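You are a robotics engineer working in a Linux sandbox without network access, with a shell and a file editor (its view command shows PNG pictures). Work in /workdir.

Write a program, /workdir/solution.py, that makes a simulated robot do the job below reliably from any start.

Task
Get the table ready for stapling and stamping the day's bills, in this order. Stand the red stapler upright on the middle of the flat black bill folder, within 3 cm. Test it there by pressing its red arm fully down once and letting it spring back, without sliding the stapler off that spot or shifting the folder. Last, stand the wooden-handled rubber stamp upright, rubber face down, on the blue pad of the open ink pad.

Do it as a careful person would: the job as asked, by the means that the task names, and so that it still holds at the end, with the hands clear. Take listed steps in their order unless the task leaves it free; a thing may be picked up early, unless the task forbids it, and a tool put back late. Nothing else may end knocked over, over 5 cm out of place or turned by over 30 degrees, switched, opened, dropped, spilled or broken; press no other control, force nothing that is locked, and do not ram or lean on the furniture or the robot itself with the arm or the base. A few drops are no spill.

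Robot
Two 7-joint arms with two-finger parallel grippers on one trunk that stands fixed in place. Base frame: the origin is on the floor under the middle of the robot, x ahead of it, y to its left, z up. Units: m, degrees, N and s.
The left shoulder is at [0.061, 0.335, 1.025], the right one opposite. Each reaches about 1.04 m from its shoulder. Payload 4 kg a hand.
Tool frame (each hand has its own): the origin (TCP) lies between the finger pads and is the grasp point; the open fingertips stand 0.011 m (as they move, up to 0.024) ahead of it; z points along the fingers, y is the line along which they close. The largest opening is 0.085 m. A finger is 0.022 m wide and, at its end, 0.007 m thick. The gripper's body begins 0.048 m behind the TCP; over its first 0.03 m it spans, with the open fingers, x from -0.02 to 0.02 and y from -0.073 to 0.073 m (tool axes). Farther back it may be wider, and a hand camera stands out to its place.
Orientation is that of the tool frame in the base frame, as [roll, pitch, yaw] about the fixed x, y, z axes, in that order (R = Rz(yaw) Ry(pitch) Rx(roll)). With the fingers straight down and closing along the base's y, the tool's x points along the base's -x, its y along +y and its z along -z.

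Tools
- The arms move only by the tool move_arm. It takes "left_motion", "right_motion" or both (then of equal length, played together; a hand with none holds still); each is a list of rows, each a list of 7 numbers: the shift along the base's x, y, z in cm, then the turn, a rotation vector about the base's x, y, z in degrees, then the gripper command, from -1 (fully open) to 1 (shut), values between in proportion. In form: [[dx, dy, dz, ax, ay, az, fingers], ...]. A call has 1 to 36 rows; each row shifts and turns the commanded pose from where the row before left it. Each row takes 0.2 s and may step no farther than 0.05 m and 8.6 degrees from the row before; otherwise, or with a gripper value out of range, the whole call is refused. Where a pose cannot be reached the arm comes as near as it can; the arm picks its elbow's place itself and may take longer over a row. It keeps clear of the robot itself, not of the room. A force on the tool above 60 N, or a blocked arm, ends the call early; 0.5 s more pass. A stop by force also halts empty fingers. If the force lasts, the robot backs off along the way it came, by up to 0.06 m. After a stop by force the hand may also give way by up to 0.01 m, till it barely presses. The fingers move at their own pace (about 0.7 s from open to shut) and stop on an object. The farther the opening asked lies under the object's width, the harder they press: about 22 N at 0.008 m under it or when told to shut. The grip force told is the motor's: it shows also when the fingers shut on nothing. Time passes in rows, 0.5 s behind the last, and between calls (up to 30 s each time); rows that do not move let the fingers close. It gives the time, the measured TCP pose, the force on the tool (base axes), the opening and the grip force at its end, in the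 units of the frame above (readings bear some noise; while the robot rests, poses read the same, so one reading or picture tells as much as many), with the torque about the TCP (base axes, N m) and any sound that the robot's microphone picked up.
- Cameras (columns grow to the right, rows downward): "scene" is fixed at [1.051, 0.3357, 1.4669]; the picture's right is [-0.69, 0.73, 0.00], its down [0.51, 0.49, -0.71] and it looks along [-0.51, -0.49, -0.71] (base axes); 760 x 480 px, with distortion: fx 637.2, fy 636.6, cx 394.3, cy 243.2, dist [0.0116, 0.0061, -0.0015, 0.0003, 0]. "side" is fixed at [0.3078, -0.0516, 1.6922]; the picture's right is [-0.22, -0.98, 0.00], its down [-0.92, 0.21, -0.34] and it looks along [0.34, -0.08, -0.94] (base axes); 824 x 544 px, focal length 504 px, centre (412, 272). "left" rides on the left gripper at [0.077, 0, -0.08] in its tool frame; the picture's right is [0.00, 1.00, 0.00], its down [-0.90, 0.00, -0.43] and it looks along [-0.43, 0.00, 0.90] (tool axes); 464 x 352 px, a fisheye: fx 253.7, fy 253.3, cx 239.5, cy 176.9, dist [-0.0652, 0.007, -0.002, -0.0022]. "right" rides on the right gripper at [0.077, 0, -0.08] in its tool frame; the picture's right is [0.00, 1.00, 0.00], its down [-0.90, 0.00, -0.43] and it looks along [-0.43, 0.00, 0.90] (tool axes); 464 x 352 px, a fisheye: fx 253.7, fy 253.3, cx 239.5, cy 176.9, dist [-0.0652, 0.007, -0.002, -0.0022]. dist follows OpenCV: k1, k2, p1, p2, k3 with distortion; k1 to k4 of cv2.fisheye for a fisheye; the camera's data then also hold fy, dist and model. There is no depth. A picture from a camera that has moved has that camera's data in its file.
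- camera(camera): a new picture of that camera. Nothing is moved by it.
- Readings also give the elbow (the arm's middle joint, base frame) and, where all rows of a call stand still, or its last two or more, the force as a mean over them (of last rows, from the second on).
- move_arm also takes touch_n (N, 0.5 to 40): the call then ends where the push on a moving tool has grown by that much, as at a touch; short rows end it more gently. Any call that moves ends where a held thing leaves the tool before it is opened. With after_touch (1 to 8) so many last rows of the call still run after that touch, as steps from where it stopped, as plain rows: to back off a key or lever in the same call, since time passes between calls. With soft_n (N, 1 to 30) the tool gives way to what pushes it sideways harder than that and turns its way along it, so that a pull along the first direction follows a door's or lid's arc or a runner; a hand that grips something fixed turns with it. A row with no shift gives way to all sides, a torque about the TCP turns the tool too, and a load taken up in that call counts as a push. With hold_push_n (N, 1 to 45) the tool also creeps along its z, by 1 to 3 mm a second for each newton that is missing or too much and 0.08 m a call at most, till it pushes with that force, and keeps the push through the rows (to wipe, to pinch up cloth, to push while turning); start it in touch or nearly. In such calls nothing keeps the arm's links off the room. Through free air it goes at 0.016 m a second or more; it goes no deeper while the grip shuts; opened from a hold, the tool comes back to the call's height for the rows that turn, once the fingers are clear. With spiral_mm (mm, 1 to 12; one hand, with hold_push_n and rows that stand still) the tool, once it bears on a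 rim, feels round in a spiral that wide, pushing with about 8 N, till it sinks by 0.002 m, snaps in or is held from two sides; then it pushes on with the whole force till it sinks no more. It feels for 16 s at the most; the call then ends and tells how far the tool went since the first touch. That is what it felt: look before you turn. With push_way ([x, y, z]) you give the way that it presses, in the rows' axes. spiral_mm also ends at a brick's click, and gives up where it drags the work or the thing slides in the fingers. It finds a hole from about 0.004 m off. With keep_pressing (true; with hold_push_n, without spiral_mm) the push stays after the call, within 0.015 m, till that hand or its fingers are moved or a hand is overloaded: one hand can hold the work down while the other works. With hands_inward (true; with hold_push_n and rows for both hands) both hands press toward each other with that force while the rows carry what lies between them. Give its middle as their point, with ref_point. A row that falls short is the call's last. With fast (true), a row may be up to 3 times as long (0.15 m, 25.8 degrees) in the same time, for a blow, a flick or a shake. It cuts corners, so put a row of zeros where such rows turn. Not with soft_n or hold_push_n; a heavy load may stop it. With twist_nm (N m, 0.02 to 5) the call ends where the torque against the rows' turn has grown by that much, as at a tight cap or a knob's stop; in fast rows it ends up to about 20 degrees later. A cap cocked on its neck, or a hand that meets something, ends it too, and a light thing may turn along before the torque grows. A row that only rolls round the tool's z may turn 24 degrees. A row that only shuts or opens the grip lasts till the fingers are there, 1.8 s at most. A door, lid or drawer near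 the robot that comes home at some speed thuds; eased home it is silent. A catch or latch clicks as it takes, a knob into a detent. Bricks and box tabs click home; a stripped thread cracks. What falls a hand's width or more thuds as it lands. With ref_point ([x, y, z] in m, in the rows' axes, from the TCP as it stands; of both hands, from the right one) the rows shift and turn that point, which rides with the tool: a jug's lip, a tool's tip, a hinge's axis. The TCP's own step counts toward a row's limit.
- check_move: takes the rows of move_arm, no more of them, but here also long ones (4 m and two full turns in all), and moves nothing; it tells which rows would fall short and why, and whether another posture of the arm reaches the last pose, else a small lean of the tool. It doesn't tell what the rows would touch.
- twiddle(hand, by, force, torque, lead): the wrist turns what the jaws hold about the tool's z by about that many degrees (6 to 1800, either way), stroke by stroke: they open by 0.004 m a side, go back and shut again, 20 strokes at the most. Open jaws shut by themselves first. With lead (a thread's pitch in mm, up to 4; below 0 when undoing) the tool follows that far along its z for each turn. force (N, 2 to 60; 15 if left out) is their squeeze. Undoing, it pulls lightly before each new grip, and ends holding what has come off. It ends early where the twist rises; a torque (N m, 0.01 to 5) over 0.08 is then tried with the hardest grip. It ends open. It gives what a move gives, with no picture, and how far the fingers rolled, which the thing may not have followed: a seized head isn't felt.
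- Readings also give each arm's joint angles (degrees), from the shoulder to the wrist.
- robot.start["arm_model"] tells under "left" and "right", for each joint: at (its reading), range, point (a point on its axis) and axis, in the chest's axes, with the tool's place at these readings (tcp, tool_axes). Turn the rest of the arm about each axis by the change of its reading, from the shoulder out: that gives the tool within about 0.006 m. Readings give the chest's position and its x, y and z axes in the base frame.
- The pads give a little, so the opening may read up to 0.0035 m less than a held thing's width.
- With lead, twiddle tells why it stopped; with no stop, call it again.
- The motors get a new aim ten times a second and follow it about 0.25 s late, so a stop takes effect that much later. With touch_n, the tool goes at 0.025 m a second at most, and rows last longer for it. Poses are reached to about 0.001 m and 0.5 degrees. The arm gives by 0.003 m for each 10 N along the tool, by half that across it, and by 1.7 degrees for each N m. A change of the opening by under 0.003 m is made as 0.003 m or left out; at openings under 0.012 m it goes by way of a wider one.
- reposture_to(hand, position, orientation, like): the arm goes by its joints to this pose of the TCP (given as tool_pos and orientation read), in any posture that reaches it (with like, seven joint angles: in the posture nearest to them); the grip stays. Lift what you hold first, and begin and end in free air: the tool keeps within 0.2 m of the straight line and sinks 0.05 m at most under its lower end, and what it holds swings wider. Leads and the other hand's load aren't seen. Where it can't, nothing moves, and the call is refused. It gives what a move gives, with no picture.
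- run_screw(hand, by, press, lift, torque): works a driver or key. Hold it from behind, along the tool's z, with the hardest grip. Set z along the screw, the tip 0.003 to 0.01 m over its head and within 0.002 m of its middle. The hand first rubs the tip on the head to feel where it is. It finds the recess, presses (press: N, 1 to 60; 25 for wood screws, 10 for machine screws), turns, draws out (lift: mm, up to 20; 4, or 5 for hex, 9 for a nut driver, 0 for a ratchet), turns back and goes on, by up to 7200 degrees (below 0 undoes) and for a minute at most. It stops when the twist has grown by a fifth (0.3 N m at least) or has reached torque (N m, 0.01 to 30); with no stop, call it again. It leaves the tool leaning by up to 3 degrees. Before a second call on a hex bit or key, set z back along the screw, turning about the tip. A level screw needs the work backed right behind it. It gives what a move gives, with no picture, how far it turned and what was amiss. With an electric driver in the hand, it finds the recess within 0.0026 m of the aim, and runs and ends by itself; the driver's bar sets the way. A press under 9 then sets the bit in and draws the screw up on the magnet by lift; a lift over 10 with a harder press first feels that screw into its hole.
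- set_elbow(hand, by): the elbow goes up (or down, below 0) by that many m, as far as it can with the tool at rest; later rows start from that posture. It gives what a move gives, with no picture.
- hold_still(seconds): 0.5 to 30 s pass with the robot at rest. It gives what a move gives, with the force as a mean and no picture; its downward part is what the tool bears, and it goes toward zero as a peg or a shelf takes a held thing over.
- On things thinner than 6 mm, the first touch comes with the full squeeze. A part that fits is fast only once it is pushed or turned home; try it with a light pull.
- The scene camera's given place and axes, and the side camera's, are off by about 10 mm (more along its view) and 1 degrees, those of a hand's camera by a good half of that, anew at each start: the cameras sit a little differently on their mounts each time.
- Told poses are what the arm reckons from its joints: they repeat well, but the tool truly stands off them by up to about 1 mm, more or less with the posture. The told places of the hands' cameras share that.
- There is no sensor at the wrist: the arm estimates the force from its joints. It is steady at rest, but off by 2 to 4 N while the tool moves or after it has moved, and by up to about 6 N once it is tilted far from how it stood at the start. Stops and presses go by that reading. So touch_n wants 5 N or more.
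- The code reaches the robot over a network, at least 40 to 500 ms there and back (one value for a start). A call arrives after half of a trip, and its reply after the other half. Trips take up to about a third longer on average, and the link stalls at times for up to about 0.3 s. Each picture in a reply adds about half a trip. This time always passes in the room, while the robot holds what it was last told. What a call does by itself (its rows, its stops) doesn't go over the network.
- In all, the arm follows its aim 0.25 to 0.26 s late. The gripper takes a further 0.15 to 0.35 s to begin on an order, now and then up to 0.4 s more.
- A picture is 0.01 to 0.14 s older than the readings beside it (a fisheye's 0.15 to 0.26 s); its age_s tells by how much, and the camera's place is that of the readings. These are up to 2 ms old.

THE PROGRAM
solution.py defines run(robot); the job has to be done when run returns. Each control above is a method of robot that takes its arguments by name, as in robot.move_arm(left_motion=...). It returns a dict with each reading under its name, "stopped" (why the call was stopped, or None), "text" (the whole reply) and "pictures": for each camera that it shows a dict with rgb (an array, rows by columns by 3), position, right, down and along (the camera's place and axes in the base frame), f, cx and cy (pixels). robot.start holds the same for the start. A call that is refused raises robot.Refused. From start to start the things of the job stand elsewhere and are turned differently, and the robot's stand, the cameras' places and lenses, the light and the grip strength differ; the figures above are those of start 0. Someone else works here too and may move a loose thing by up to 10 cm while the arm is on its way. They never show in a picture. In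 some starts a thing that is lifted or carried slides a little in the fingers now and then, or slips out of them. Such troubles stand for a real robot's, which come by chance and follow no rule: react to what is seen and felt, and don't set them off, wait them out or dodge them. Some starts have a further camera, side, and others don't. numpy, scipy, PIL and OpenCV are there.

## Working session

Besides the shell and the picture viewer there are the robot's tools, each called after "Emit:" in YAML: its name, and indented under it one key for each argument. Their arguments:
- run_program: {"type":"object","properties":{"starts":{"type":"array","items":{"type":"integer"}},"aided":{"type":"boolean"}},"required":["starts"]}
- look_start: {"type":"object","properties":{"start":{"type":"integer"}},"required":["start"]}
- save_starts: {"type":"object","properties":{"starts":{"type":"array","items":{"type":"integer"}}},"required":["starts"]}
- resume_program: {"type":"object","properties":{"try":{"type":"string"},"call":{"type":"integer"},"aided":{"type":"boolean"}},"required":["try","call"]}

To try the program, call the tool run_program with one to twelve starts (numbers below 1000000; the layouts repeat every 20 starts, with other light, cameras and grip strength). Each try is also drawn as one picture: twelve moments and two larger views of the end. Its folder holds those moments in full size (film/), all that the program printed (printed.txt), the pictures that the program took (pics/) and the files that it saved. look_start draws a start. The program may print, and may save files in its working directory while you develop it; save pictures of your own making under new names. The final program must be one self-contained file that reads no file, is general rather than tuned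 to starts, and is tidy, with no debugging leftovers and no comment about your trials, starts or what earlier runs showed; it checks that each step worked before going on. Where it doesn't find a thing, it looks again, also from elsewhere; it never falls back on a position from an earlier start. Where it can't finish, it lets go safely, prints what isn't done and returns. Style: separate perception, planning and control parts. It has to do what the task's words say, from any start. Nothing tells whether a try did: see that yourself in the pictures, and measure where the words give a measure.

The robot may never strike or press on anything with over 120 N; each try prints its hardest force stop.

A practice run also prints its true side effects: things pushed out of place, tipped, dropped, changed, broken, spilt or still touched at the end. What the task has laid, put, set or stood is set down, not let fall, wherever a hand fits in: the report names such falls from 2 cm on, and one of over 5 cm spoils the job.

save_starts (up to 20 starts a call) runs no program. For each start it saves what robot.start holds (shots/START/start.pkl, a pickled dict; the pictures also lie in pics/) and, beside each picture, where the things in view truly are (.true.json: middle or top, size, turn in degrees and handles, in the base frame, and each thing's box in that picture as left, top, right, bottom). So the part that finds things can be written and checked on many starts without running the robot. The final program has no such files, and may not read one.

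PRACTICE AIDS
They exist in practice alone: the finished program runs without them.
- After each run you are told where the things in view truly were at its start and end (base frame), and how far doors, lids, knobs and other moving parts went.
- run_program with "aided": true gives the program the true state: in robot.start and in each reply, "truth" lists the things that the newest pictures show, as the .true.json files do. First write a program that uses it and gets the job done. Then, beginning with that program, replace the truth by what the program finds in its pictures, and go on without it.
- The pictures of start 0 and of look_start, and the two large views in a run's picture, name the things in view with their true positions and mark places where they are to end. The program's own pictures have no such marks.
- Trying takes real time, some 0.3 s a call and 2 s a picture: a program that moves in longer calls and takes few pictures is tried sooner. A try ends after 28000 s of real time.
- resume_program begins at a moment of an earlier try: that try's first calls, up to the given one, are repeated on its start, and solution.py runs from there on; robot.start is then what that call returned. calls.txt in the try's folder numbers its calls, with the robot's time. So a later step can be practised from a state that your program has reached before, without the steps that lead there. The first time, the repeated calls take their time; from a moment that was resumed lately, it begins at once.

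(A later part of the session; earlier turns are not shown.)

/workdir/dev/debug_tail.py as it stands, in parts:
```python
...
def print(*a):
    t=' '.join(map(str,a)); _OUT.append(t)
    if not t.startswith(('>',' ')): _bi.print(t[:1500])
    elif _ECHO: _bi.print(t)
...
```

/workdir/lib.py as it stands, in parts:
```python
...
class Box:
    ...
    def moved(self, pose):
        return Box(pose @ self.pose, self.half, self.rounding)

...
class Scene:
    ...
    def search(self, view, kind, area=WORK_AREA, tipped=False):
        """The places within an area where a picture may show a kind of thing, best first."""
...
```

```bash
cd /workdir && cat src/e_control.py; cat dev/debug_tail.py
```

```text
# =============================================================================
# Control
# =============================================================================

GRIP_WIDTHS = {STAPLER: 0.035, STAMP: 0.031}
SIDEWAYS_YIELD = 0.0002     # metres that a pressing hand gives way for each newton


class Setback(Exception):
    """A step did not work; the job may take it up again."""


class Hand:
    """Plays moves on one arm and reads its senses."""

    def __init__(self, robot, side):
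        self.robot, self.side = robot, side
        self.arm = Arm(robot.start, side)
        self.reading = robot.start
        self.asked_opening = OPEN

    @property
    def pose(self):
        pose = shift(*self.reading[f"{self.side}_tool_pos"])
        pose[:3, :3] = Rotation.from_euler("xyz", self.reading[f"{self.side}_orientation"], degrees=True).as_matrix()
        return pose

    @property
    def state(self):
        return State(self.arm, self.pose, np.radians(self.reading[f"{self.side}_joint angles"]))

    @property
    def opening(self):
        return self.reading[f"{self.side}_width"]

    @property
    def force(self):
        return np.array(self.reading.get(f"{self.side}_mean force", self.reading[f"{self.side}_contact_force"]))

    def holds(self, kind):
        return abs(self.opening - GRIP_WIDTHS[kind]) < 0.0065

    def _call(self, control, **arguments):
        try:
            self.reading = control(**arguments)
        except self.robot.Refused as refusal:
            raise Setback(f"a move was refused: {refusal}") from refusal

    def _play(self, steps, **options):
        """Play rows of shifts and turns (radians).  Gives the reason if the robot stopped early."""
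        fingers = 1 - 2 * self.asked_opening / OPEN
        rows = [[*map(float, 100 * step[:3]), *map(float, np.degrees(step[3:])), fingers] for step in np.asarray(steps)]
        for first in range(0, len(rows), 36):
            self._call(self.robot.move_arm, **{f"{self.side}_motion": rows[first:first + 36]}, **options)
            if self.reading["stopped"]:
                return self.reading["stopped"]
        return None

    def _steps(self, path):
        poses = [self.pose, *path]
        return [np.r_[end[:3, 3] - start[:3, 3], rotvec_between(start, end)] for start, end in zip(poses, poses[1:])]

    def follow(self, path):
        """Go along a path and check that the hand got to its end."""
        stopped = self._play(self._steps(path) + [np.zeros(6)])
        if stopped or np.linalg.norm(self.pose[:3, 3] - path[-1][:3, 3]) > 0.012:
            raise Setback(f"the {self.side} hand did not finish a move: {stopped or 'it fell short'}")

    def feel_toward(self, end, stride, force=6.0):
        """Go straight toward a pose until something is touched.  Gives whether something was."""
        last_touch = None
        while self._play(self._steps(path_through([self.pose, end], stride)), touch_n=force):
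            if "left the tool" in self.reading["stopped"]:
                raise Setback("the thing slipped out of the fingers")
            # The force reading is noisy in motion, so a touch counts when it repeats at the same place.
            if last_touch is not None and np.linalg.norm(self.pose[:3, 3] - last_touch) < 0.002:
                return True
            last_touch, stride = self.pose[:3, 3], 0.0015
        return False

    def nudge(self, offset):
        """Shift the commanded pose a little, then rest so that the force reads steady."""
        return self._play([np.r_[offset, 0, 0, 0]] + [np.zeros(6)] * 2)

    def raise_elbow(self):
        """Swing the elbow up, away from the table and the trunk, while the tool rests."""
        self._call(self.robot.set_elbow, hand=self.side, by=0.3)

    def set_opening(self, opening):
        if opening != self.asked_opening:
            self.asked_opening = opening
            self._play([np.zeros(6)])

    def view(self, mount):
        picture = self.robot.camera(camera=self.side)["pictures"][self.side]
        return View(picture, mount, self.pose, self.opening)

    def set_down(self, place):
        """Lower the held thing until it stands, let go and back away."""
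        if not self.feel_toward(shift(z=-0.022) @ place, 0.002, force=5.0):
            raise Setback("the thing met nothing to stand on")
        if self.pose[2, 3] > place[2, 3] + 0.009:
            raise Setback("the thing met something above its place")
        self.let_go()

    def lower_to_rest(self):
        """Lower whatever is still in the fingers until it stands on what lies below."""
        if self.opening > 0.01:
            self.feel_toward(shift(z=TABLE_HEIGHT + 0.03 - self.pose[2, 3]) @ self.pose, 0.003)

    def let_go(self):
        self.set_opening(APPROACH_OPENING)
        self.follow(path_through([self.pose, backed(self.pose)], 0.015))
        self.set_opening(OPEN)

    def press_stapler(self, stapler, touch):
        """Push the stapler's arm down till it bottoms out, then let it up.

        `touch` is the tool pose at which the fingers should meet the arm.  The hand follows the arm's
        arc and yields sideways, so that nothing slides.  Gives the share of the stroke that was made.
        """
        lever = STAPLER_PRESS_SPOT - STAPLER_HINGE
        arc = stapler[:3, :3] @ (apply(turn("y", STAPLER_STROKE), lever) - lever)
        stroke, stride = -arc[2], 0.003
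        if self.feel_toward(shift(z=0.004) @ touch, 0.01):
            raise Setback("the fingers met something above the stapler")
        self.nudge(np.zeros(3))
        idle_force, ordered, push = self.force, np.zeros(3), np.zeros(3)
        depths = [touch[2, 3] - self.pose[2, 3]] * 3
        while depths[-1] < stroke + 0.008 and push[2] < 53 and len(depths) < 40:
            sideways = (depths[-1] - depths[-2]) * arc[:2] / stroke + np.clip(SIDEWAYS_YIELD * push[:2], -0.0015, 0.0015)
            step = np.r_[sideways * (depths[-1] > -0.002), -stride]
            stopped = self.nudge(step)
            ordered, push = ordered + step, self.force - idle_force
            depths.append(touch[2, 3] - self.pose[2, 3])
            if stopped or (depths[-1] > 0.6 * stroke and depths[-1] - depths[-3] < 0.25 * stride):
                break
        self._play([np.r_[-ordered / 10, 0, 0, 0]] * 10)
        self.follow(path_through([self.pose, backed(touch)], 0.015))
        return depths[-1] / stroke

    def draw_along(self, touch, offsets):
        """Bear lightly on a thing near the tool pose `touch`, and draw the fingertips along some offsets."""
        if not self.feel_toward(shift(z=-0.008) @ touch, 0.004) or self.pose[2, 3] > touch[2, 3] + 0.008:
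            raise Setback("the fingertips did not meet the thing where it was seen")
        start = shift(z=-0.003) @ self.pose
        self.follow([shift(*offset) @ start for offset in offsets])
        self.follow(path_through([self.pose, backed(self.pose)], 0.015))




# ---------------------------------------------------------------- debugging appendix
import pickle as _pk, time as _tm, traceback as _tb
_NAME={STAPLER:'stapler',FOLDER:'bill folder',STAMP:'rubber stamp',PAD:'ink pad_top',TREE:'small potted tree',DISPENSER:'napkin dispenser'}
_TRUTH={}
import builtins as _bi
_OUT=[]
def print(*a):
    t=' '.join(map(str,a)); _OUT.append(t)
    if not t.startswith(('>',' ')): _bi.print(t[:1500])
    elif _ECHO: _bi.print(t)
_ECHO=False
def _note_truth(r):
    t=r.get('truth') if isinstance(r,dict) else None
    if t:
        for x in (t['things'] if isinstance(t,dict) else t): _TRUTH[x['name']+('_top' if 'top' in x else '')]=x
def _err(th):
    t=_TRUTH.get(_NAME[th.kind]); s=f"{th.kind.name}@({th.pose[0,3]:.3f},{th.pose[1,3]:.3f},{th.pose[2,3]:.3f}) h{heading(th.pose):.0f} tilt{np.degrees(np.arccos(np.clip(th.pose[2,2],-1,1))):.0f} fit{th.fit:.2f} sh{th.shown:.2f} m{th.match:.2f}"
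    if t:
        c=np.array(t.get('centre',t.get('top'))); zc={STAPLER:.016,STAMP:.039,FOLDER:.006,PAD:.014}.get(th.kind,0); d=(apply(th.pose,[0,0,zc])-c)*1e3
        s+=f" ERR({d[0]:.0f},{d[1]:.0f},{d[2] if zc else 0:.0f})/{wrap(heading(th.pose)-t['yaw']-180*(th.kind is STAPLER),th.kind.period if th.kind is not DISPENSER else 90):.0f} ttilt{t.get('tilt')}"
    return s
class _Rec:
    def __init__(s,robot): s.r=robot; s.start=robot.start; s.Refused=robot.Refused; s.log=[('start',{},robot.start)]; _note_truth(robot.start)
    def __getattr__(s,name):
        def call(**kw):
            r=getattr(s.r,name)(**kw); s.log.append((name,kw,dict(r))); _note_truth(r); n=len(s.log)-1
            if name=='camera': print(f"  #{n} camera {kw['camera']}")
            else:
                h='left' if 'left_motion' in kw or kw.get('hand')=='left' else 'right'; o={k:v for k,v in kw.items() if 'motion' not in k}
                print(f"  #{n} t{r['t']:.1f} {name} {h} n{len(kw.get(h+'_motion',()))} {o or ''} pos{np.round(r[h+'_tool_pos'],4).tolist()} rpy{np.round(r[h+'_orientation']).tolist()} F{np.round(r.get(h+'_mean force',r[h+'_contact_force']),1).tolist()} w{r[h+'_width']:.4f} g{r[h+'_grasp_force']:.0f} {r['stopped'] or ''} {r.get('sound') or ''}")
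            return r
        return call
def _trace(cls,name,after=None):
    f=getattr(cls,name)
    def g(self,*a,**k):
        if after is None: print(f"> {name} {[getattr(x,'name',None) or (x if isinstance(x,(str,float)) else '') for x in a]}")
        t=_tm.process_time(); r=f(self,*a,**k)
        if after: after(self,a,r,_tm.process_time()-t)
        return r
    setattr(cls,name,g)
for _n,_f in list(vars(Job).items()):
    if callable(_f) and not _n.startswith('_') and _n not in('attempt','holds','go','look','persist','run','stands_on','fixed_views'): _trace(Job,_n)
_trace(Scene,'update',lambda s,a,r,t:print(f"    update {t:.1f}s mount{np.round(np.r_[s.mounts[a[1]][:3]*1e3,np.degrees(s.mounts[a[1]][3:])],1).tolist()}"+''.join('\n      '+('GONE '+k.name if v is False else _err(s.things[k])) for k,v in r.items() if v is not None)))
_trace(Scene,'survey',lambda s,a,r,t:print(f"    survey {t:.1f}s"+''.join('\n      '+(_err(s.things[k]) if k in s.things else k.name+' NONE') for k in a[1])))
_trace(Scene,'find_in_hand',lambda s,a,r,t:print(f"    in hand {t:.1f}s {_err(r)} moved{np.round((r.pose[:3,3]-a[2][:3,3])*1e3,1).tolist()} turned{np.round(np.degrees(rotvec_between(a[2],r.pose)),1).tolist()}"))
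_trace(Hand,'press_stapler',lambda s,a,r,t:print(f'    PRESS share {r:.2f}'))
for _n in('overview','transfer','viewpoint','park','best_carry','press'): _trace(Planner,_n,lambda s,a,r,t,n=_n:(t>1.5 or not (r[0] if isinstance(r,tuple) else r)) and print(f"    plan {n} {t:.1f}s {'ok' if (r[0] if isinstance(r,tuple) else r) else 'NONE'}"))
_run=run
def run(robot):
    rec=_Rec(robot)
    try: _run(rec)
    except Exception: print(_tb.format_exc())
    finally:
        if not _ECHO:
            for _,_,r in rec.log:
                r['pictures']={c:{**p,'rgb':None} for c,p in (r.get('pictures') or {}).items()}
            _pk.dump(rec.log,open('log.pkl','wb')); open('debug.txt','w').write('\n'.join(_OUT)+'\n')


_SABOTAGE=()
_done=set()
_bring=Job.bring_to
def _bring_to(self,kind,base):
    if kind.name in _SABOTAGE and kind not in _done:
        _done.add(kind); h=self.hand; rng=np.random.default_rng(int(self.robot.start['left_tool_pos'][0]*1e4)+int(self.robot.start['pictures']['scene']['f']*100))
        carry,goal=self.planner.best_carry(h.state,*self.load,self.planner.goals(kind,base))
        h.follow(carry.path[:max(1,int(len(carry.path)*rng.uniform(.1,.9)))])
        T=h.pose@self.load[1]; first=rng.choice([-1,1])
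        for ang in[s*a for a in((72,65,58,50,35) if kind is STAPLER else (50,35)) for s in(first,-first)]+[0]:
            end=turned_about(h.pose,spin(T[:3,0]*np.radians(ang)),h.pose[:3,3]); end=shift(z=-.005)@end
            m=self.planner.rehearse(h.state,path_through([h.pose,end]),hand_balls(.06),.003,without=(kind,))
            if m: break
        p0=h.pose; print(f'SABOTAGE {kind.name} {ang}'); h.follow(m.path); h.set_opening(.06); h.follow(path_through([h.pose,shift(z=.05)@h.pose,shift(z=.05)@p0])); h.set_opening(0.0)
        raise Setback('sabotage')
    return _bring(self,kind,base)
Job.bring_to=_bring_to
```

```bash
cd /workdir && cat src/f_job.py
```

```text
# =============================================================================
# The job
# =============================================================================

OVERVIEW_POINTS = ((0.6, 0.0), (0.65, -0.08), (0.45, -0.05), (0.8, 0.0), (0.6, 0.2), (0.55, -0.2))


class Job:
    """Runs the steps in order, checks each, and takes a step up again after a setback."""

    def __init__(self, robot):
        self.robot = robot
        self.scene = Scene()
        self.planner = Planner(self.scene)
        self.hands = [Hand(robot, side) for side in ("left", "right")]      # the working hand comes first
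        self.parked = set()
        self.load = None            # the kind in the working hand, with its pose in the tool frame
        self.disturbed = set()      # kinds that may have tipped over

    @property
    def hand(self):
        return self.hands[0]

    # ---- moving about ----

    def go(self, move, purpose):
        if move is None:
            raise Setback(f"there is no clear way {purpose}")
        self.hand.follow(move.path)

    def work_with(self, side):
        """Make a hand the working one and move the other out of its way."""
        self.hands.sort(key=lambda hand: hand.side != side)
        idle = self.hands[1]
        if idle.side not in self.parked:
            move = self.planner.park(idle.state)
            if move is None:
                raise Setback(f"the {idle.side} hand can't get out of the way")
            idle.follow(move.path)
        self.parked = {idle.side}

    # ---- looking ----

    def look(self):
        view = self.hand.view(self.scene.mounts[self.hand.side])
        return self.scene.update(view, self.hand.side, tipped=self.disturbed)

    def study(self, kind, sides=1):
        """Look at a thing from above, from one side or from two, and search the table if it isn't there."""
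        headings, misses = [], 0
        while misses < 4 and len(headings) < 7:
            if kind not in self.scene.things or misses == 2:
                self.search_table([kind])
            distance = 0.18 if headings and not misses and kind is not FOLDER else 0.24
            move = self.planner.viewpoint(self.hand.state, self.scene.things[kind].pose[:3, 3], distance, headings[-2:])
            self.go(move, f"to look at the {kind.name}")
            headings.append(heading(self.hand.pose))
            if not self.look()[kind]:
                misses += 1
            elif sides == 1 or self.scene.seen_from_two_sides(self.scene.things[kind], self.hand.side):
                return
        raise Setback(f"the {kind.name} is not clearly seen")

    def search_table(self, kinds, views=()):
        """Find things anew, with the fixed cameras and with the working hand high over the table."""
        views, headings = [*views, *self.fixed_views()], []
        for x, y in OVERVIEW_POINTS:
            move = self.planner.overview(self.hand.state, np.array([x, y, TABLE_HEIGHT]), headings[-1:])
            if move is None:
                continue
            self.hand.follow(move.path)
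            headings.append(heading(self.hand.pose))
            views.append(self.hand.view(self.scene.mounts[self.hand.side]))
            if len(headings) > 1:
                self.scene.survey(views, kinds, tipped=bool(self.disturbed))
                kinds = [kind for kind in kinds if kind not in self.scene.things]
                if not any(kind in JOB_KINDS for kind in kinds):
                    return
        raise Setback("the " + " and the ".join(kind.name for kind in kinds if kind in JOB_KINDS) + " can't be found")

    def fixed_views(self):
        names = [name for name in self.robot.start["pictures"] if name not in self.scene.mounts]
        return [View(self.robot.camera(camera=name)["pictures"][name]) for name in names]

    def survey_table(self):
        """Lift both hands above everything and find all things."""
        for hand in self.hands:
            hand.follow(path_through([hand.pose, raised(hand.pose, SAFE_HEIGHT)]))
        views = [hand.view(self.scene.mounts[hand.side]) for hand in self.hands]
        self.work_with(self.hand.side)
        self.search_table((TREE, DISPENSER) + JOB_KINDS, views)

    # ---- picking and placing ----

    def plan_transfer(self, kind, base):
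        """A grip that brings the thing onto its base, or else to a spot from where it can be taken anew."""
        states = [hand.state for hand in self.hands]
        grip, approach = self.planner.transfer(states, kind, self.planner.goals(kind, base))
        if grip is None:
            grip, approach = self.planner.transfer(states, kind, self.waypoints(kind, base))
        if grip is None:
            raise Setback(f"no hand can reach the {kind.name}")
        return grip, approach

    def waypoints(self, kind, base):
        place = (self.scene.things[kind].pose[:3, 3] + self.scene.things[base].pose[:3, 3]) / 2
        return self.planner.spare_spots(kind, place - [0.1, 0, 0])

    def hover(self, approach, kind):
        """Make a move toward a thing and look at it.  Gives whether it is still where it was."""
        planned = self.scene.things[kind].pose
        self.go(approach, f"to the {kind.name}")
        gone = self.look()[kind] is False
        found = self.scene.things[kind].pose
        return not gone and apart(planned, found) < 0.012 and swing(planned, found) < 8

    def point_at_stapler(self, plan):
        """Hover over the stapler with shut fingers, as `plan` has it.  Gives the tool pose at which they will touch it."""
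        if plan(self.hand.state)[0] is None and plan(self.hands[1].state)[0] is not None:
            self.work_with(self.hands[1].side)
            self.study(STAPLER, sides=2)
        planned = self.scene.things[STAPLER].pose
        approach, touch = plan(self.hand.state)
        if not self.hover(approach, STAPLER):
            raise Setback("the stapler is not where it was seen")
        self.hand.set_opening(0.0)
        return self.scene.things[STAPLER].pose @ np.linalg.inv(planned) @ touch

    def roll_stapler_up(self):
        """Roll a stapler that lies on its side back onto its base."""
        self.study(STAPLER, sides=2)
        if self.scene.things[STAPLER].lying:
            touch = self.point_at_stapler(self.planner.roll_up)
            self.hand.draw_along(touch, rolling_arc(self.scene.things[STAPLER].pose))
            self.hand.set_opening(OPEN)
            self.study(STAPLER)
        if self.scene.things[STAPLER].lying:
            raise Setback("the stapler still lies on its side")

    def hover_over(self, kind, base):
        """Bring the best hand over a thing, following it if it gets moved.  Gives the grip."""
        studied = set()
        for _ in range(7):
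            if kind is STAPLER and self.scene.things[kind].lying:
                self.roll_stapler_up()
            grip, approach = self.plan_transfer(kind, base)
            side = approach.end.arm.side
            self.work_with(side)
            if side not in studied:
                studied.add(side)
                self.study(base)
            elif self.scene.seen_from_two_sides(self.scene.things[kind], side) and self.hover(approach, kind):
                return grip
            self.study(kind, sides=2)
        raise Setback(f"the {kind.name} does not stay where it was seen")

    def pick_up(self, kind, base):
        grip = self.hover_over(kind, base)
        hand, thing = self.hand, self.scene.things[kind]
        target = thing.pose @ grip.reach
        hand.set_opening(APPROACH_OPENING)
        hand.follow(path_through([hand.pose, backed(target)]))
        self.disturbed.add(kind)
        if hand.feel_toward(target, 0.005):
            raise Setback(f"the fingers met something on the way to the {kind.name}")
        between_fingers = settle([hand.view(self.scene.mounts[hand.side])], thing, reaches=(0.006, 0.003, 0.002))
        if between_fingers.fit < 0.35 or apart(between_fingers.pose, thing.pose) > 0.006:
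            raise Setback(f"the {kind.name} is not between the fingers")
        hand.set_opening(0.0)
        if not hand.holds(kind):
            raise Setback(f"the grip on the {kind.name} is {1000 * hand.opening:.0f} mm wide")
        self.load = kind, np.linalg.inv(grip.hold)
        self.go(self.planner.lift(hand.state, *self.load), f"to lift the {kind.name}")

    def check_load(self):
        """See how the held thing sits in the fingers now.  Gives what the picture tells of the other things."""
        (kind, held), hand = self.load, self.hand
        if not hand.holds(kind):
            raise Setback(f"the {kind.name} slipped out of the fingers")
        view = hand.view(self.scene.mounts[hand.side])
        thing = self.scene.find_in_hand(view, kind, hand.pose @ held)
        if thing.fit > 0.4:
            self.load = kind, np.linalg.inv(hand.pose) @ thing.pose
        self.scene.things[kind] = Thing(kind, hand.pose @ self.load[1])
        return self.scene.update(view, hand.side, held=kind)

    def bring_to(self, kind, base):
        """Carry the held thing over its base, following the base if it gets moved, and set it down."""
        self.check_load()
        for _ in range(5):
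            carry, goal = self.planner.best_carry(self.hand.state, *self.load, self.planner.goals(kind, base))
            if carry is None:
                return self.set_aside(self.waypoints(kind, base))
            on_base = np.linalg.inv(self.scene.things[base].pose) @ goal
            self.hand.follow(carry.path)
            if self.check_load()[base] is False:
                raise Setback(f"the {base.name} is not under the {kind.name}")
            goal, thing = self.scene.things[base].pose @ on_base, self.scene.things[kind]
            if apart(thing.pose, goal) < 0.008 and swing(thing.pose, goal) < 6:
                return self.set_down(goal)
        raise Setback(f"the {kind.name} does not stay over the {base.name}")

    def set_down(self, goal):
        kind, held = self.load
        place = goal @ np.linalg.inv(held)
        self.hand.follow(path_through([self.hand.pose, shift(z=0.014) @ place], 0.006, 2.0))
        self.hand.set_down(place)
        self.scene.things[kind], self.load = Thing(kind, goal), None

    def set_aside(self, spots):
        carry, goal = self.planner.best_carry(self.hand.state, *self.load, spots)
        self.go(carry, "to put the thing aside")
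        self.check_load()
        self.set_down(goal)

    def recover(self):
        """After a setback: put down what is held, open the hand and lift it clear."""
        hand = self.hand
        self.attempt(hand.raise_elbow)
        if self.load is not None and hand.holds(self.load[0]):
            self.attempt(lambda: self.set_aside(self.planner.spare_spots(self.load[0], hand.pose[:3, 3])))
        if self.load is not None:
            hand.lower_to_rest()
            (kind, held), self.load = self.load, None
            pose = hand.pose @ held
            level = self.scene.level_under(kind, pose[:3, 3])
            self.scene.things[kind] = Thing(kind, shift(*pose[:2, 3], level) @ turn("z", heading(pose)))
        if hand.pose[2, 3] < TABLE_HEIGHT + 0.12:
            hand.let_go()
        hand.set_opening(OPEN)

    # ---- the steps ----

    def stands_on(self, kind, base):
        """Whether the thing was last seen upright and well placed on its base."""
        thing, under = self.scene.things[kind], self.scene.things[base]
        if not thing.upright:
            return False
        if kind is STAPLER:
            return apart(thing.pose, under.pose) < 0.018
        foot = apply(np.linalg.inv(under.pose), thing.boxes()[0].corners())
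        return bool((np.abs(foot[:, :2]) < [0.048, 0.029]).all())

    def confirm(self, kind, base):
        """Look whether the thing stands on its base."""
        verdicts = self.look()
        for wanted in (base, kind):
            if not verdicts[wanted]:
                self.study(wanted)
        return self.stands_on(kind, base)

    def stand(self, kind, base):
        """Pick a thing up and stand it on its base, unless it is there already."""
        missing = [wanted for wanted in (kind, base) if wanted not in self.scene.things]
        if missing:
            self.work_with(self.hand.side)
            self.search_table(missing)
        if kind in self.disturbed and self.confirm(kind, base):
            return
        self.pick_up(kind, base)
        self.bring_to(kind, base)
        if not self.confirm(kind, base):
            raise Setback(f"the {kind.name} does not stand well on the {base.name} yet")

    def place_stapler(self):
        self.stand(STAPLER, FOLDER)

    def test_stapler(self):
        self.stand(STAPLER, FOLDER)
        touch = self.point_at_stapler(self.planner.press)
        if not self.stands_on(STAPLER, FOLDER):
            raise Setback("the stapler has left the middle of the folder")
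        share = self.hand.press_stapler(self.scene.things[STAPLER].pose, touch)
        self.hand.set_opening(OPEN)
        if not 0.75 < share < 1.45:
            self.study(STAPLER, sides=2)
            raise Setback(f"the fingers went down by {share:.0%} of the stapler's stroke")

    def place_stamp(self):
        self.stand(STAMP, PAD)

    def withdraw(self):
        move = self.planner.park(self.hand.state)
        self.hand.follow(move.path if move else path_through([self.hand.pose, shift(z=0.05) @ self.hand.pose]))

    def persist(self, step, tries=7):
        """Try a step until it works, backing off safely after each failure."""
        for _ in range(tries):
            if self.attempt(step):
                return True
            self.attempt(self.recover)
        return False

    @staticmethod
    def attempt(step):
        try:
            step()
            return True
        except (Setback, ArithmeticError, LookupError, ValueError, cv2.error) as setback:
            print(f"Setback: {setback}.")
            return False

    def run(self):
        steps = [("finding the things", self.survey_table),
                 ("standing the stapler on the folder", self.place_stapler),
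                 ("testing the stapler", self.test_stapler),
                 ("checking the stapler's place", self.place_stapler),
                 ("standing the stamp on the ink pad", self.place_stamp)]
        while steps and self.persist(steps[0][1]):
            steps.pop(0)
        self.persist(self.withdraw, tries=2)
        print("Not done: " + "; ".join(name for name, _ in steps) + "." if steps else "The job is done.")


def run(robot):
    Job(robot).run()
```

```bash
cd /workdir && ls; ls runs 2>/dev/null | head -100 | tr '\n' ' '; cat show.sh; grep -h "in hand" $(find . -name debug.txt) | python3 -c "
import sys,re,ast
for l in sys.stdin:
    m=re.search(r'(\w+)@.*fit([\d.]+).*moved(\[.*?\]) turned(\[.*?\])',l)
    mv=ast.literal_eval(m[3]); tr=ast.literal_eval(m[4])
    if max(map(abs,mv))>6 or max(map(abs,tr))>7: print(m[1],m[2],mv,tr, re.search(r'ERR.*?ttilt\S+',l)[0] if 'ERR' in l else '')
"
```

```text
build.sh
dev
explib.py
lib.py
mont.py
my
pics
runs
shots
show.sh
solution.py
src
start0
tab.py
002_start2 003_start17 006_start17 007_start0 007_start1 007_start2 007_start3 007_start4 007_start5 007_start6 007_start7 008_start0 008_start10 008_start11 008_start3 008_start4 008_start6 008_start8 008_start9 010_start10 010_start2 010_start4 010_start9 011_start1 011_start12 011_start13 011_start14 011_start15 011_start16 011_start17 011_start18 011_start19 011_start5 012_start21 012_start25 012_start33 012_start37 012_start38 012_start4 013_start20 013_start21 013_start23 013_start26 013_start27 013_start32 013_start33 013_start35 013_start37 013_start38 #!/bin/bash
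# show.sh run pattern n : n lines from the pattern on
grep -m1 -A$3 -- "$2" /workdir/runs/$1/debug.txt | sed 's/move_arm //; s/stopped in row/STOP/; s/the force on the tool changed by as much as was asked.*/touch/; s/\.0,/,/g' | cut -c1-170
stamp 0.91 [-0.2, 0.2, -6.1] [0.6, -1.5, 0.4] ERR(-0,1,-5)/-0 ttilt0
stamp 0.98 [1.0, -3.2, -6.2] [-0.9, -2.5, -2.4] ERR(-1,-3,-7)/-0 ttilt0
stamp 0.73 [0.9, 4.0, -14.5] [0.0, 0.4, -4.3] ERR(3,5,-15)/-5 ttilt0
stamp 0.83 [-6.9, -2.0, 10.6] [-1.2, 2.5, 3.6] ERR(-1,1,-4)/-1 ttilt1
stapler 0.96 [0.1, 2.6, -23.8] [-1.6, 0.3, 0.2] ERR(0,-2,2)/-0 ttilt0
stapler 0.93 [1.9, 8.2, -35.7] [2.2, -2.0, -0.1] ERR(1,0,3)/-1 ttilt0
stapler 0.95 [1.2, 4.5, -19.5] [0.7, -1.0, -0.1] ERR(1,0,2)/-0 ttilt1
stamp 0.64 [-3.0, 0.3, -12.0] [-0.2, 0.5, 6.0] ERR(-1,0,-12)/2 ttilt0
```

```bash
cd /workdir && for f in runs/*/debug.txt; do if grep -q "in hand.*-\(23.8\|35.7\|19.5\)\]" $f; then echo == $f; grep -B6 -A12 "in hand.*-\(23.8\|35.7\|19.5\)\]" $f | cut -c1-190; fi; done; ls runs/013_start20; grep -il "fall\|drop" runs/*/*.txt | head -30
```

```text
== runs/011_start13/debug.txt
  #24 camera left
  #25 t64.7 move_arm left n1  pos[0.5995, 0.0625, 0.7909] rpy[-180.0, -0.0, 90.0] F[1.0, 1.2, 1.1] w0.0348 g28  
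  #26 t66.9 move_arm left n6  pos[0.5992, 0.0619, 0.8296] rpy[180.0, 0.0, 90.0] F[-3.0, 0.5, 8.8] w0.0212 g7  
> bring_to ['stapler', 'bill folder']
> check_load []
  #27 camera left
    in hand 0.0s stapler@(0.601,0.073,0.753) h89 tilt3 fit0.93 sh0.51 m0.00 ERR(1,0,3)/-1 ttilt0 moved[1.9, 8.2, -35.7] turned[2.2, -2.0, -0.1]
    update 0.0s mount[2.7, 6.6, -5.3, -0.3, -0.0, -0.1]
  #28 t68.7 move_arm left n16  pos[0.5674, 0.0492, 0.8314] rpy[-180.0, 0.0, 90.0] F[0.7, -0.1, 2.3] w0.0000 g22 stopped in row 3 (left hand): the held thing left the tool; the commanded pose
Setback: the left hand did not finish a move: stopped in row 3 (left hand): the held thing left the tool; the commanded pose is now the measured one.
> recover []
  #29 t70.6 move_arm left n1  pos[0.5675, 0.0492, 0.8313] rpy[-180.0, 0.0, 90.0] F[0.3, -0.1, 2.6] w0.0647 g0  
  #30 t73.2 move_arm left n9  pos[0.5683, 0.0499, 0.9269] rpy[-180.0, 0.0, 90.0] F[0.2, 1.0, 0.4] w0.0647 g0  
  #31 t74.7 move_arm left n1  pos[0.5682, 0.0499, 0.9266] rpy[-180.0, 0.0, 90.0] F[0.2, 1.0, 0.5] w0.0853 g0  
> place_stapler []
> stand ['stapler', 'bill folder']
> confirm ['stapler', 'bill folder']
  #32 camera left
    update 1.7s mount[3.0, 6.0, -5.2, -0.5, -0.0, -0.4]
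== runs/013_start20/debug.txt
    in hand 0.1s stapler@(0.590,-0.057,0.787) h96 tilt1 fit0.95 sh0.40 m0.00 ERR(0,-1,1)/-0 ttilt0 moved[0.2, 0.4, 1.7] turned[-1.0, -0.0, -0.1]
    update 0.3s mount[-2.9, -4.6, 1.9, 0.1, 0.0, 0.0]
      stamp@(0.744,-0.125,0.750) h7 tilt0 fit0.68 sh0.70 m0.00 ERR(-2,-2,0)/-2 ttilt0
  #81 t181.4 move_arm left n9  pos[0.4911, -0.1077, 0.8267] rpy[-180.0, 1.0, -86.0] F[0.6, -0.5, 3.9] w0.0355 g34  
> check_load []
  #82 camera left
    in hand 0.0s stapler@(0.491,-0.101,0.764) h95 tilt2 fit0.96 sh0.54 m0.00 ERR(0,-2,2)/-0 ttilt0 moved[0.1, 2.6, -23.8] turned[-1.6, 0.3, 0.2]
    update 0.1s mount[-2.9, -4.6, 1.9, 0.1, 0.0, 0.0]
  #83 t183.7 move_arm left n6  pos[0.4415, -0.1327, 0.8451] rpy[-180.0, 3.0, -87.0] F[-1.2, -0.7, -2.1] w0.0355 g34  
> check_load []
  #84 camera left
    in hand 0.1s stapler@(0.442,-0.124,0.782) h93 tilt0 fit0.96 sh0.53 m0.00 ERR(-0,-2,1)/0 ttilt2 moved[-0.1, 0.4, -0.3] turned[-0.1, -0.3, 0.0]
    update 0.2s mount[-2.9, -4.6, 1.9, 0.1, 0.0, 0.0]
      bill folder@(0.434,-0.126,0.750) h2 tilt0 fit0.81 sh0.66 m0.00 ERR(-0,-0,0)/0 ttilt0
  #85 t185.4 move_arm left n3  pos[0.4341, -0.135, 0.8481] rpy[-180.0, 3.0, -88.0] F[0.1, 0.2, -2.6] w0.0355 g34  
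> check_load []
  #86 camera left
    in hand 0.1s stapler@(0.435,-0.125,0.786) h93 tilt1 fit0.96 sh0.54 m0.00 ERR(0,-1,2)/-0 ttilt2 moved[0.4, 0.3, 0.5] turned[0.3, -0.3, -0.1]
    update 0.1s mount[-2.9, -4.6, 1.9, 0.1, 0.0, 0.0]
== runs/013_start37/debug.txt
  #45 camera left
  #46 t106.9 move_arm left n1  pos[0.3742, -0.0244, 0.8031] rpy[180.0, -0.0, 88.0] F[-0.3, 0.3, 0.3] w0.0347 g40  
  #47 t108.8 move_arm left n5  pos[0.3746, -0.024, 0.8254] rpy[-180.0, -0.0, 88.0] F[-0.3, 0.2, -1.7] w0.0357 g40  
> bring_to ['stapler', 'bill folder']
> check_load []
  #48 camera left
    in hand 0.0s stapler@(0.376,-0.016,0.765) h88 tilt1 fit0.95 sh0.57 m0.00 ERR(1,0,2)/-0 ttilt1 moved[1.2, 4.5, -19.5] turned[0.7, -1.0, -0.1]
    update 0.0s mount[-2.9, -2.9, -0.7, 0.1, -0.2, -0.3]
  #49 t111.7 move_arm left n6  pos[0.3251, -0.0585, 0.8457] rpy[-179.0, 1.0, 93.0] F[-0.3, 1.0, -1.0] w0.0357 g40  
> check_load []
  #50 camera left
    in hand 0.0s stapler@(0.325,-0.052,0.785) h93 tilt1 fit0.94 sh0.58 m0.00 ERR(1,1,2)/0 ttilt1 moved[-0.3, -0.1, 0.3] turned[0.1, 0.7, -0.0]
    update 0.3s mount[-2.9, -2.9, -0.7, 0.1, -0.2, -0.3]
      bill folder@(0.325,-0.052,0.750) h4 tilt0 fit0.80 sh0.57 m0.00 ERR(0,0,0)/-0 ttilt0
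> set_down ['']
  #51 t114.4 move_arm left n4  pos[0.3251, -0.0577, 0.8364] rpy[-180.0, 1.0, 94.0] F[-0.3, 0.1, -0.7] w0.0357 g40  
  #52 t117.2 move_arm left n20 {'touch_n': 5.0} pos[0.3251, -0.0586, 0.825] rpy[-180.0, 0.0, 94.0] F[-0.5, 1.5, -0.8] w0.0357 g40 stopped in row 10 (left hand): the force on the tool changed
  #53 t119.0 move_arm left n18 {'touch_n': 5.0} pos[0.3247, -0.0583, 0.8249] rpy[-180.0, 0.0, 94.0] F[-0.3, 1.0, -1.8] w0.0357 g40 stopped in row 4 (left hand): the force on the tool changed
  #54 t120.7 move_arm left n1  pos[0.3247, -0.0585, 0.8251] rpy[-179.0, 1.0, 94.0] F[-0.5, 0.1, -0.6] w0.0639 g0  
calls.txt
debug.txt
film
film.png
log.pkl
pics
printed.txt
solution.py
runs/002_start2/printed.txt
```

```bash
cd /workdir && cat dev/ed.py dev/test_plan.py dev/runs.py my/t10.py my/t8.py my/v5.py
```

```text
def sub(f,a,b):
    f='/workdir/src/'+f; s=open(f).read(); assert s.count(a)==1,(f,a,s.count(a)); open(f,'w').write(s.replace(a,b))
def between(f,a,z,b):
    """replace from the start of a up to (not including) z; z=None: to the end"""
    f='/workdir/src/'+f; s=open(f).read(); assert s.count(a)==1,(f,a,s.count(a)); i=s.index(a); j=len(s) if z is None else s.index(z,i+1); open(f,'w').write(s[:i]+b+s[j:])
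import sys,time; sys.path[:0]=['.','dev']
from test_detect import *
class Fake:
    def __init__(s,st): s.start=st
def fmt(T): 
    return f"az{np.degrees(np.arctan2(T[1,2],T[0,2])):.0f} lean{np.degrees(np.arccos(-T[2,2].clip(-1,1))):.0f} hd{heading(T):.0f}"
def one(i):
    s,th=load(i); j=Job(Fake(s)); P=j.planner; o=f'{i}:'
    for k in KINDS:
        if NAME[k] in th: j.scene.things[k]=Thing(k,truth(th,k),fit=1); j.scene._surveyed.append(truth(th,k)[:3,3]); k.crisp and j.scene._placings.append(j.scene.things[k])
    st={h.side:h.state for h in j.hands}; order=['left','right']
    def T(f,*a):
        nonlocal o
        t=time.time(); r=f(*a); o+=f' {f.__name__}({time.time()-t:.1f})'; return r
    for kind,base in((STAPLER,FOLDER),(STAMP,PAD)):
        o+='\n   '
        g,ap=T(P.transfer,[st[h] for h in order],kind,P.goals(kind,base))
        if g is None: o+=' NOGRIP'; continue
        side=ap.end.arm.side; order.sort(key=lambda h:h!=side); o+=f' {side}'
        m=T(P.park,st[order[1]])
        if m: st[order[1]]=m.end
        else: o+=' NOPARK'
        hs=[]
        for k,d,u in((base,.24,0),(kind,.24,0),(kind,.18,1)):
            m=T(P.viewpoint,st[side],j.scene.things[k].pose[:3,3],d,hs[-1:] if u else [])
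            if m: st[side]=m.end; hs.append(heading(m.end.pose)); o+=f'[{len(m.path)}]'
            else: o+=' NOVIEW'
        g,ap=T(P.transfer,[st[h] for h in order],kind,P.goals(kind,base))
        if g is None: o+=' NOGRIP2'; continue
        if ap.end.arm.side!=side: o+=' SWITCH'; side=ap.end.arm.side
        pick=j.scene.things[kind].pose@g.reach; o+=f'[{len(ap.path)}] {fmt(pick)} c{g.cost:.2f} slack{ap.end.arm.slack(pick):.3f}'
        d=P.straight(ap.end,pick,APPROACH_OPENING,(kind,)); held=np.linalg.inv(g.hold); l=P.lift(d.end,kind,held)
        c,goal=T(P.best_carry,l.end,kind,held,P.goals(kind,base)); place=goal@g.hold
        o+=f'[{len(c.path)}] zmax{max(p[2,3] for p in c.path)-l.end.pose[2,3]:.3f} {fmt(place)} slack{ap.end.arm.slack(place):.3f}'
        a=P.straight(c.end,place,APPROACH_OPENING,(kind,)); b=P.straight(a.end,backed(place),APPROACH_OPENING,(kind,))
        st[side]=b.end; j.scene.things[kind]=Thing(kind,goal)
        if kind is STAPLER:
            m,t=T(P.press,st[side])
            if m: st[side]=m.end; o+=f'[{len(m.path)}] {fmt(t)}'
            else: o+=' NOPRESS'
    m=T(P.park,st[order[0]]); o+=' NOPARK' if not m else ''
    return o
if __name__=='__main__':
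    for o in Pool(2).imap(one,range(int(sys.argv[1]),int(sys.argv[2]))): print(o)
import sys,glob,pickle,os,re; sys.path[:0]=['/workdir','/workdir/dev']
from lib import *
cv2.setNumThreads(1)
NAME={STAPLER:'stapler',FOLDER:'bill folder',STAMP:'rubber stamp',PAD:'ink pad_top',TREE:'small potted tree',DISPENSER:'napkin dispenser'}
def tool(s,h):
    T=shift(*s[h+'_tool_pos']); T[:3,:3]=Rotation.from_euler('xyz',s[h+'_orientation'],degrees=True).as_matrix(); return T
def load_run(name):
    d=f'/workdir/runs/{name}'; L=pickle.load(open(d+'/log.pkl','rb'))
    files=sorted(f for f in glob.glob(d+'/pics/*.png') if not os.path.basename(f).startswith('000_')); k=0
    for m,kw,r in L:
        for c,p in r['pictures'].items():
            if m=='start': f=f'{d}/pics/000_{c}.png'
            else: f=files[k]; k+=1; assert f.endswith(c+'.png'),(f,c)
            p['rgb']=cv2.imread(f)[...,::-1].copy(); p['file']=f
    return L
def truth_pose(th,k):
    t=th[NAME[k]]; c=t.get('centre',t.get('top')); z=t['foot_top_z'][0] if k in(STAPLER,STAMP) else .75
    return shift(c[0],c[1],z)@turn('z',t['yaw']+(180 if k is STAPLER else 0))
def views_of(name):
    """(index, camera, View, truth dict, holding)"""
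    L=load_run(name); th={}; last=L[0][2]; txt=open(f'/workdir/runs/{name}/debug.txt').read(); mounts={}
    for cam,mt in re.findall(r'camera (left|right)\n(?:    in hand.*\n)?    update \S+ mount(\[.*\])',txt):
        m=np.array(eval(mt)); mounts[cam]=np.r_[m[:3]/1e3,np.radians(m[3:])]
    for i,(m,kw,r) in enumerate(L):
        for x in r.get('truth') or []: th[x['name']+('_top' if 'top' in x else '')]=x
        if 'left_tool_pos' in r: last=r
        for c,p in r['pictures'].items():
            hand=c in('left','right')
            v=View(p,mounts.get(c),tool(last,c) if hand else None,last[c+'_width'] if hand else .085); v.raw=p['rgb']
            yield i,c,v,dict(th),hand and last[c+'_grasp_force']>5
def overlay(v,things,scale=2,img=None,blockers=lambda k:()):
    im=np.ascontiguousarray(v.raw[...,::-1] if img is None else img); im=cv2.resize(im,None,fx=scale,fy=scale,interpolation=cv2.INTER_CUBIC)
    for k,T in things:
        pts,_=outline(v,k,T); P=apply(T,pts); seen=v.sees(P,blockers(k))
        for p,s in zip(v.project(P),seen): cv2.circle(im,tuple(int(x) for x in (p+.5)*scale),1,(0,255,0) if s else (255,0,255),-1)
    return im
def grey(c): return cv2.cvtColor(np.uint8(np.clip(c*127+64,0,255)),cv2.COLOR_GRAY2BGR)
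def sheet(ims,cols,out='/workdir/my/m.png'):
    H=max(i.shape[0] for i in ims);W=max(i.shape[1] for i in ims)
    ims=[cv2.copyMakeBorder(i,0,H-i.shape[0],0,W-i.shape[1],0) for i in ims]
    while len(ims)%cols: ims.append(ims[0]*0)
    cv2.imwrite(out,np.vstack([np.hstack(ims[k:k+cols]) for k in range(0,len(ims),cols)]))
def label(im,t): cv2.putText(im,t,(5,18),0,.55,(0,255,255),2); return im
import sys; sys.path.insert(0,'dev')
from runs import *
import time
for run,T,n in (('012_start37',shift(.408,-.045,.762)@turn('z',96)@turn('x',36),58),('012_start37',shift(.408,-.045,.764)@turn('z',96)@turn('x',48),58),('012_start21',shift(.558,.018,.758)@turn('z',133)@turn('x',24),64)):
    L=load_run(run)
    class Fake: start=L[0][2]
    j=Job(Fake); P=j.planner; th={}
    for m,kw,r in L[:n]:
        for x in r.get('truth') or []: th[x['name']+('_top' if 'top' in x else '')]=x
    for h in j.hands: h.reading=L[n][2]
    for k in KINDS:
        if NAME[k] in th: j.scene.things[k]=Thing(k,truth_pose(th,k),fit=1); k.crisp and j.scene._placings.append(j.scene.things[k])
    j.scene.things[STAPLER]=Thing(STAPLER,T); print(apply(T,[0,0,.016]),th['stapler']['centre'])
    t=time.time(); g,a=P.transfer([h.state for h in j.hands],STAPLER,P.goals(STAPLER,FOLDER)); print(g and (g.cost,np.round((T@g.reach)[:3,2],2),a.end.arm.side),time.time()-t)
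import sys; sys.path.insert(0,'dev')
from runs import *
L=load_run('010_start4')
class Fake:
    start=L[0][2]
j=Job(Fake); P=j.planner
th={}
for m,kw,r in L[:100]:
    for x in r.get('truth') or []: th[x['name']+('_top' if 'top' in x else '')]=x
for h in j.hands: h.reading=L[98][2]
for k in KINDS: j.scene.things[k]=Thing(k,truth_pose(th,k),fit=1); k.crisp and j.scene._placings.append(j.scene.things[k])
T=shift(.665,-.051,.766)@turn('z',6)@turn('x',-90); print(apply(T,KNOB_MIDDLE),th['rubber stamp']); j.scene.things[STAMP]=thing=Thing(STAMP,T)
kind=STAMP; grips=GRIPS[kind]; picks=T@np.array([g.reach for g in grips])
a=(clearance(picks, BODY_BALLS, thing.boxes()) > -0.001); b=picks[:,2,2]<-.55; c=clearance(picks, hand_balls(KNOB_WIDTH), P.obstacles(without=(kind,)))
print(a.sum(),(a&b).sum(),(a&b&(c>.001)).sum(),np.round(np.sort(c[a&b])[-10:],4))
st=j.hands[0].state
for n in np.where(a&b&(c>.001))[0]:
    g=grips[n]; held=np.linalg.inv(g.hold); goals=P.goals(STAMP,PAD); places=np.array([x for x,_ in goals])@g.hold
    ap=P.travel(st,backed(picks[n])); d=ap and P.straight(ap.end,picks[n],APPROACH_OPENING,(kind,)); l=d and P.lift(d.end,kind,held)
    print(n,round(g.cost,2),np.round(picks[n][:3,2],2),round(float(P._strain(st.arm,picks[n],kind)),2),np.round(P._strain(st.arm,places,kind).min(),2),bool(ap),bool(d),bool(l),l and P.best_carry(l.end,kind,held,goals)[0] is not None)
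import sys; sys.path.insert(0,'dev')
from runs import *
ims=[]
for run in ('013_start20','013_start27','013_start21'):
    L=[(i,v,th) for i,c,v,th,hold in views_of(run) if c in('left','right') and not hold and th.get('rubber stamp',{}).get('tilt',0)>40 and v.sees(np.array([th['rubber stamp']['centre']]))[0]]
    L.sort(key=lambda a:np.linalg.norm(a[1].eye-a[2]['rubber stamp']['centre']))
    for i,v,th in (L[0],L[len(L)//2],L[-1]):
        cpos=np.array(th['rubber stamp']['centre']); x,y=np.clip(v.project(cpos).astype(int),[110,80],[354,272])
        ims.append(label(cv2.resize(v.raw[y-80:y+80,x-110:x+110,::-1],None,fx=2,fy=2,interpolation=cv2.INTER_CUBIC),f'{run} #{i}'))
    print(th['rubber stamp'],th['ink pad_top'],th.get('ink pad'))
sheet(ims,3)
```

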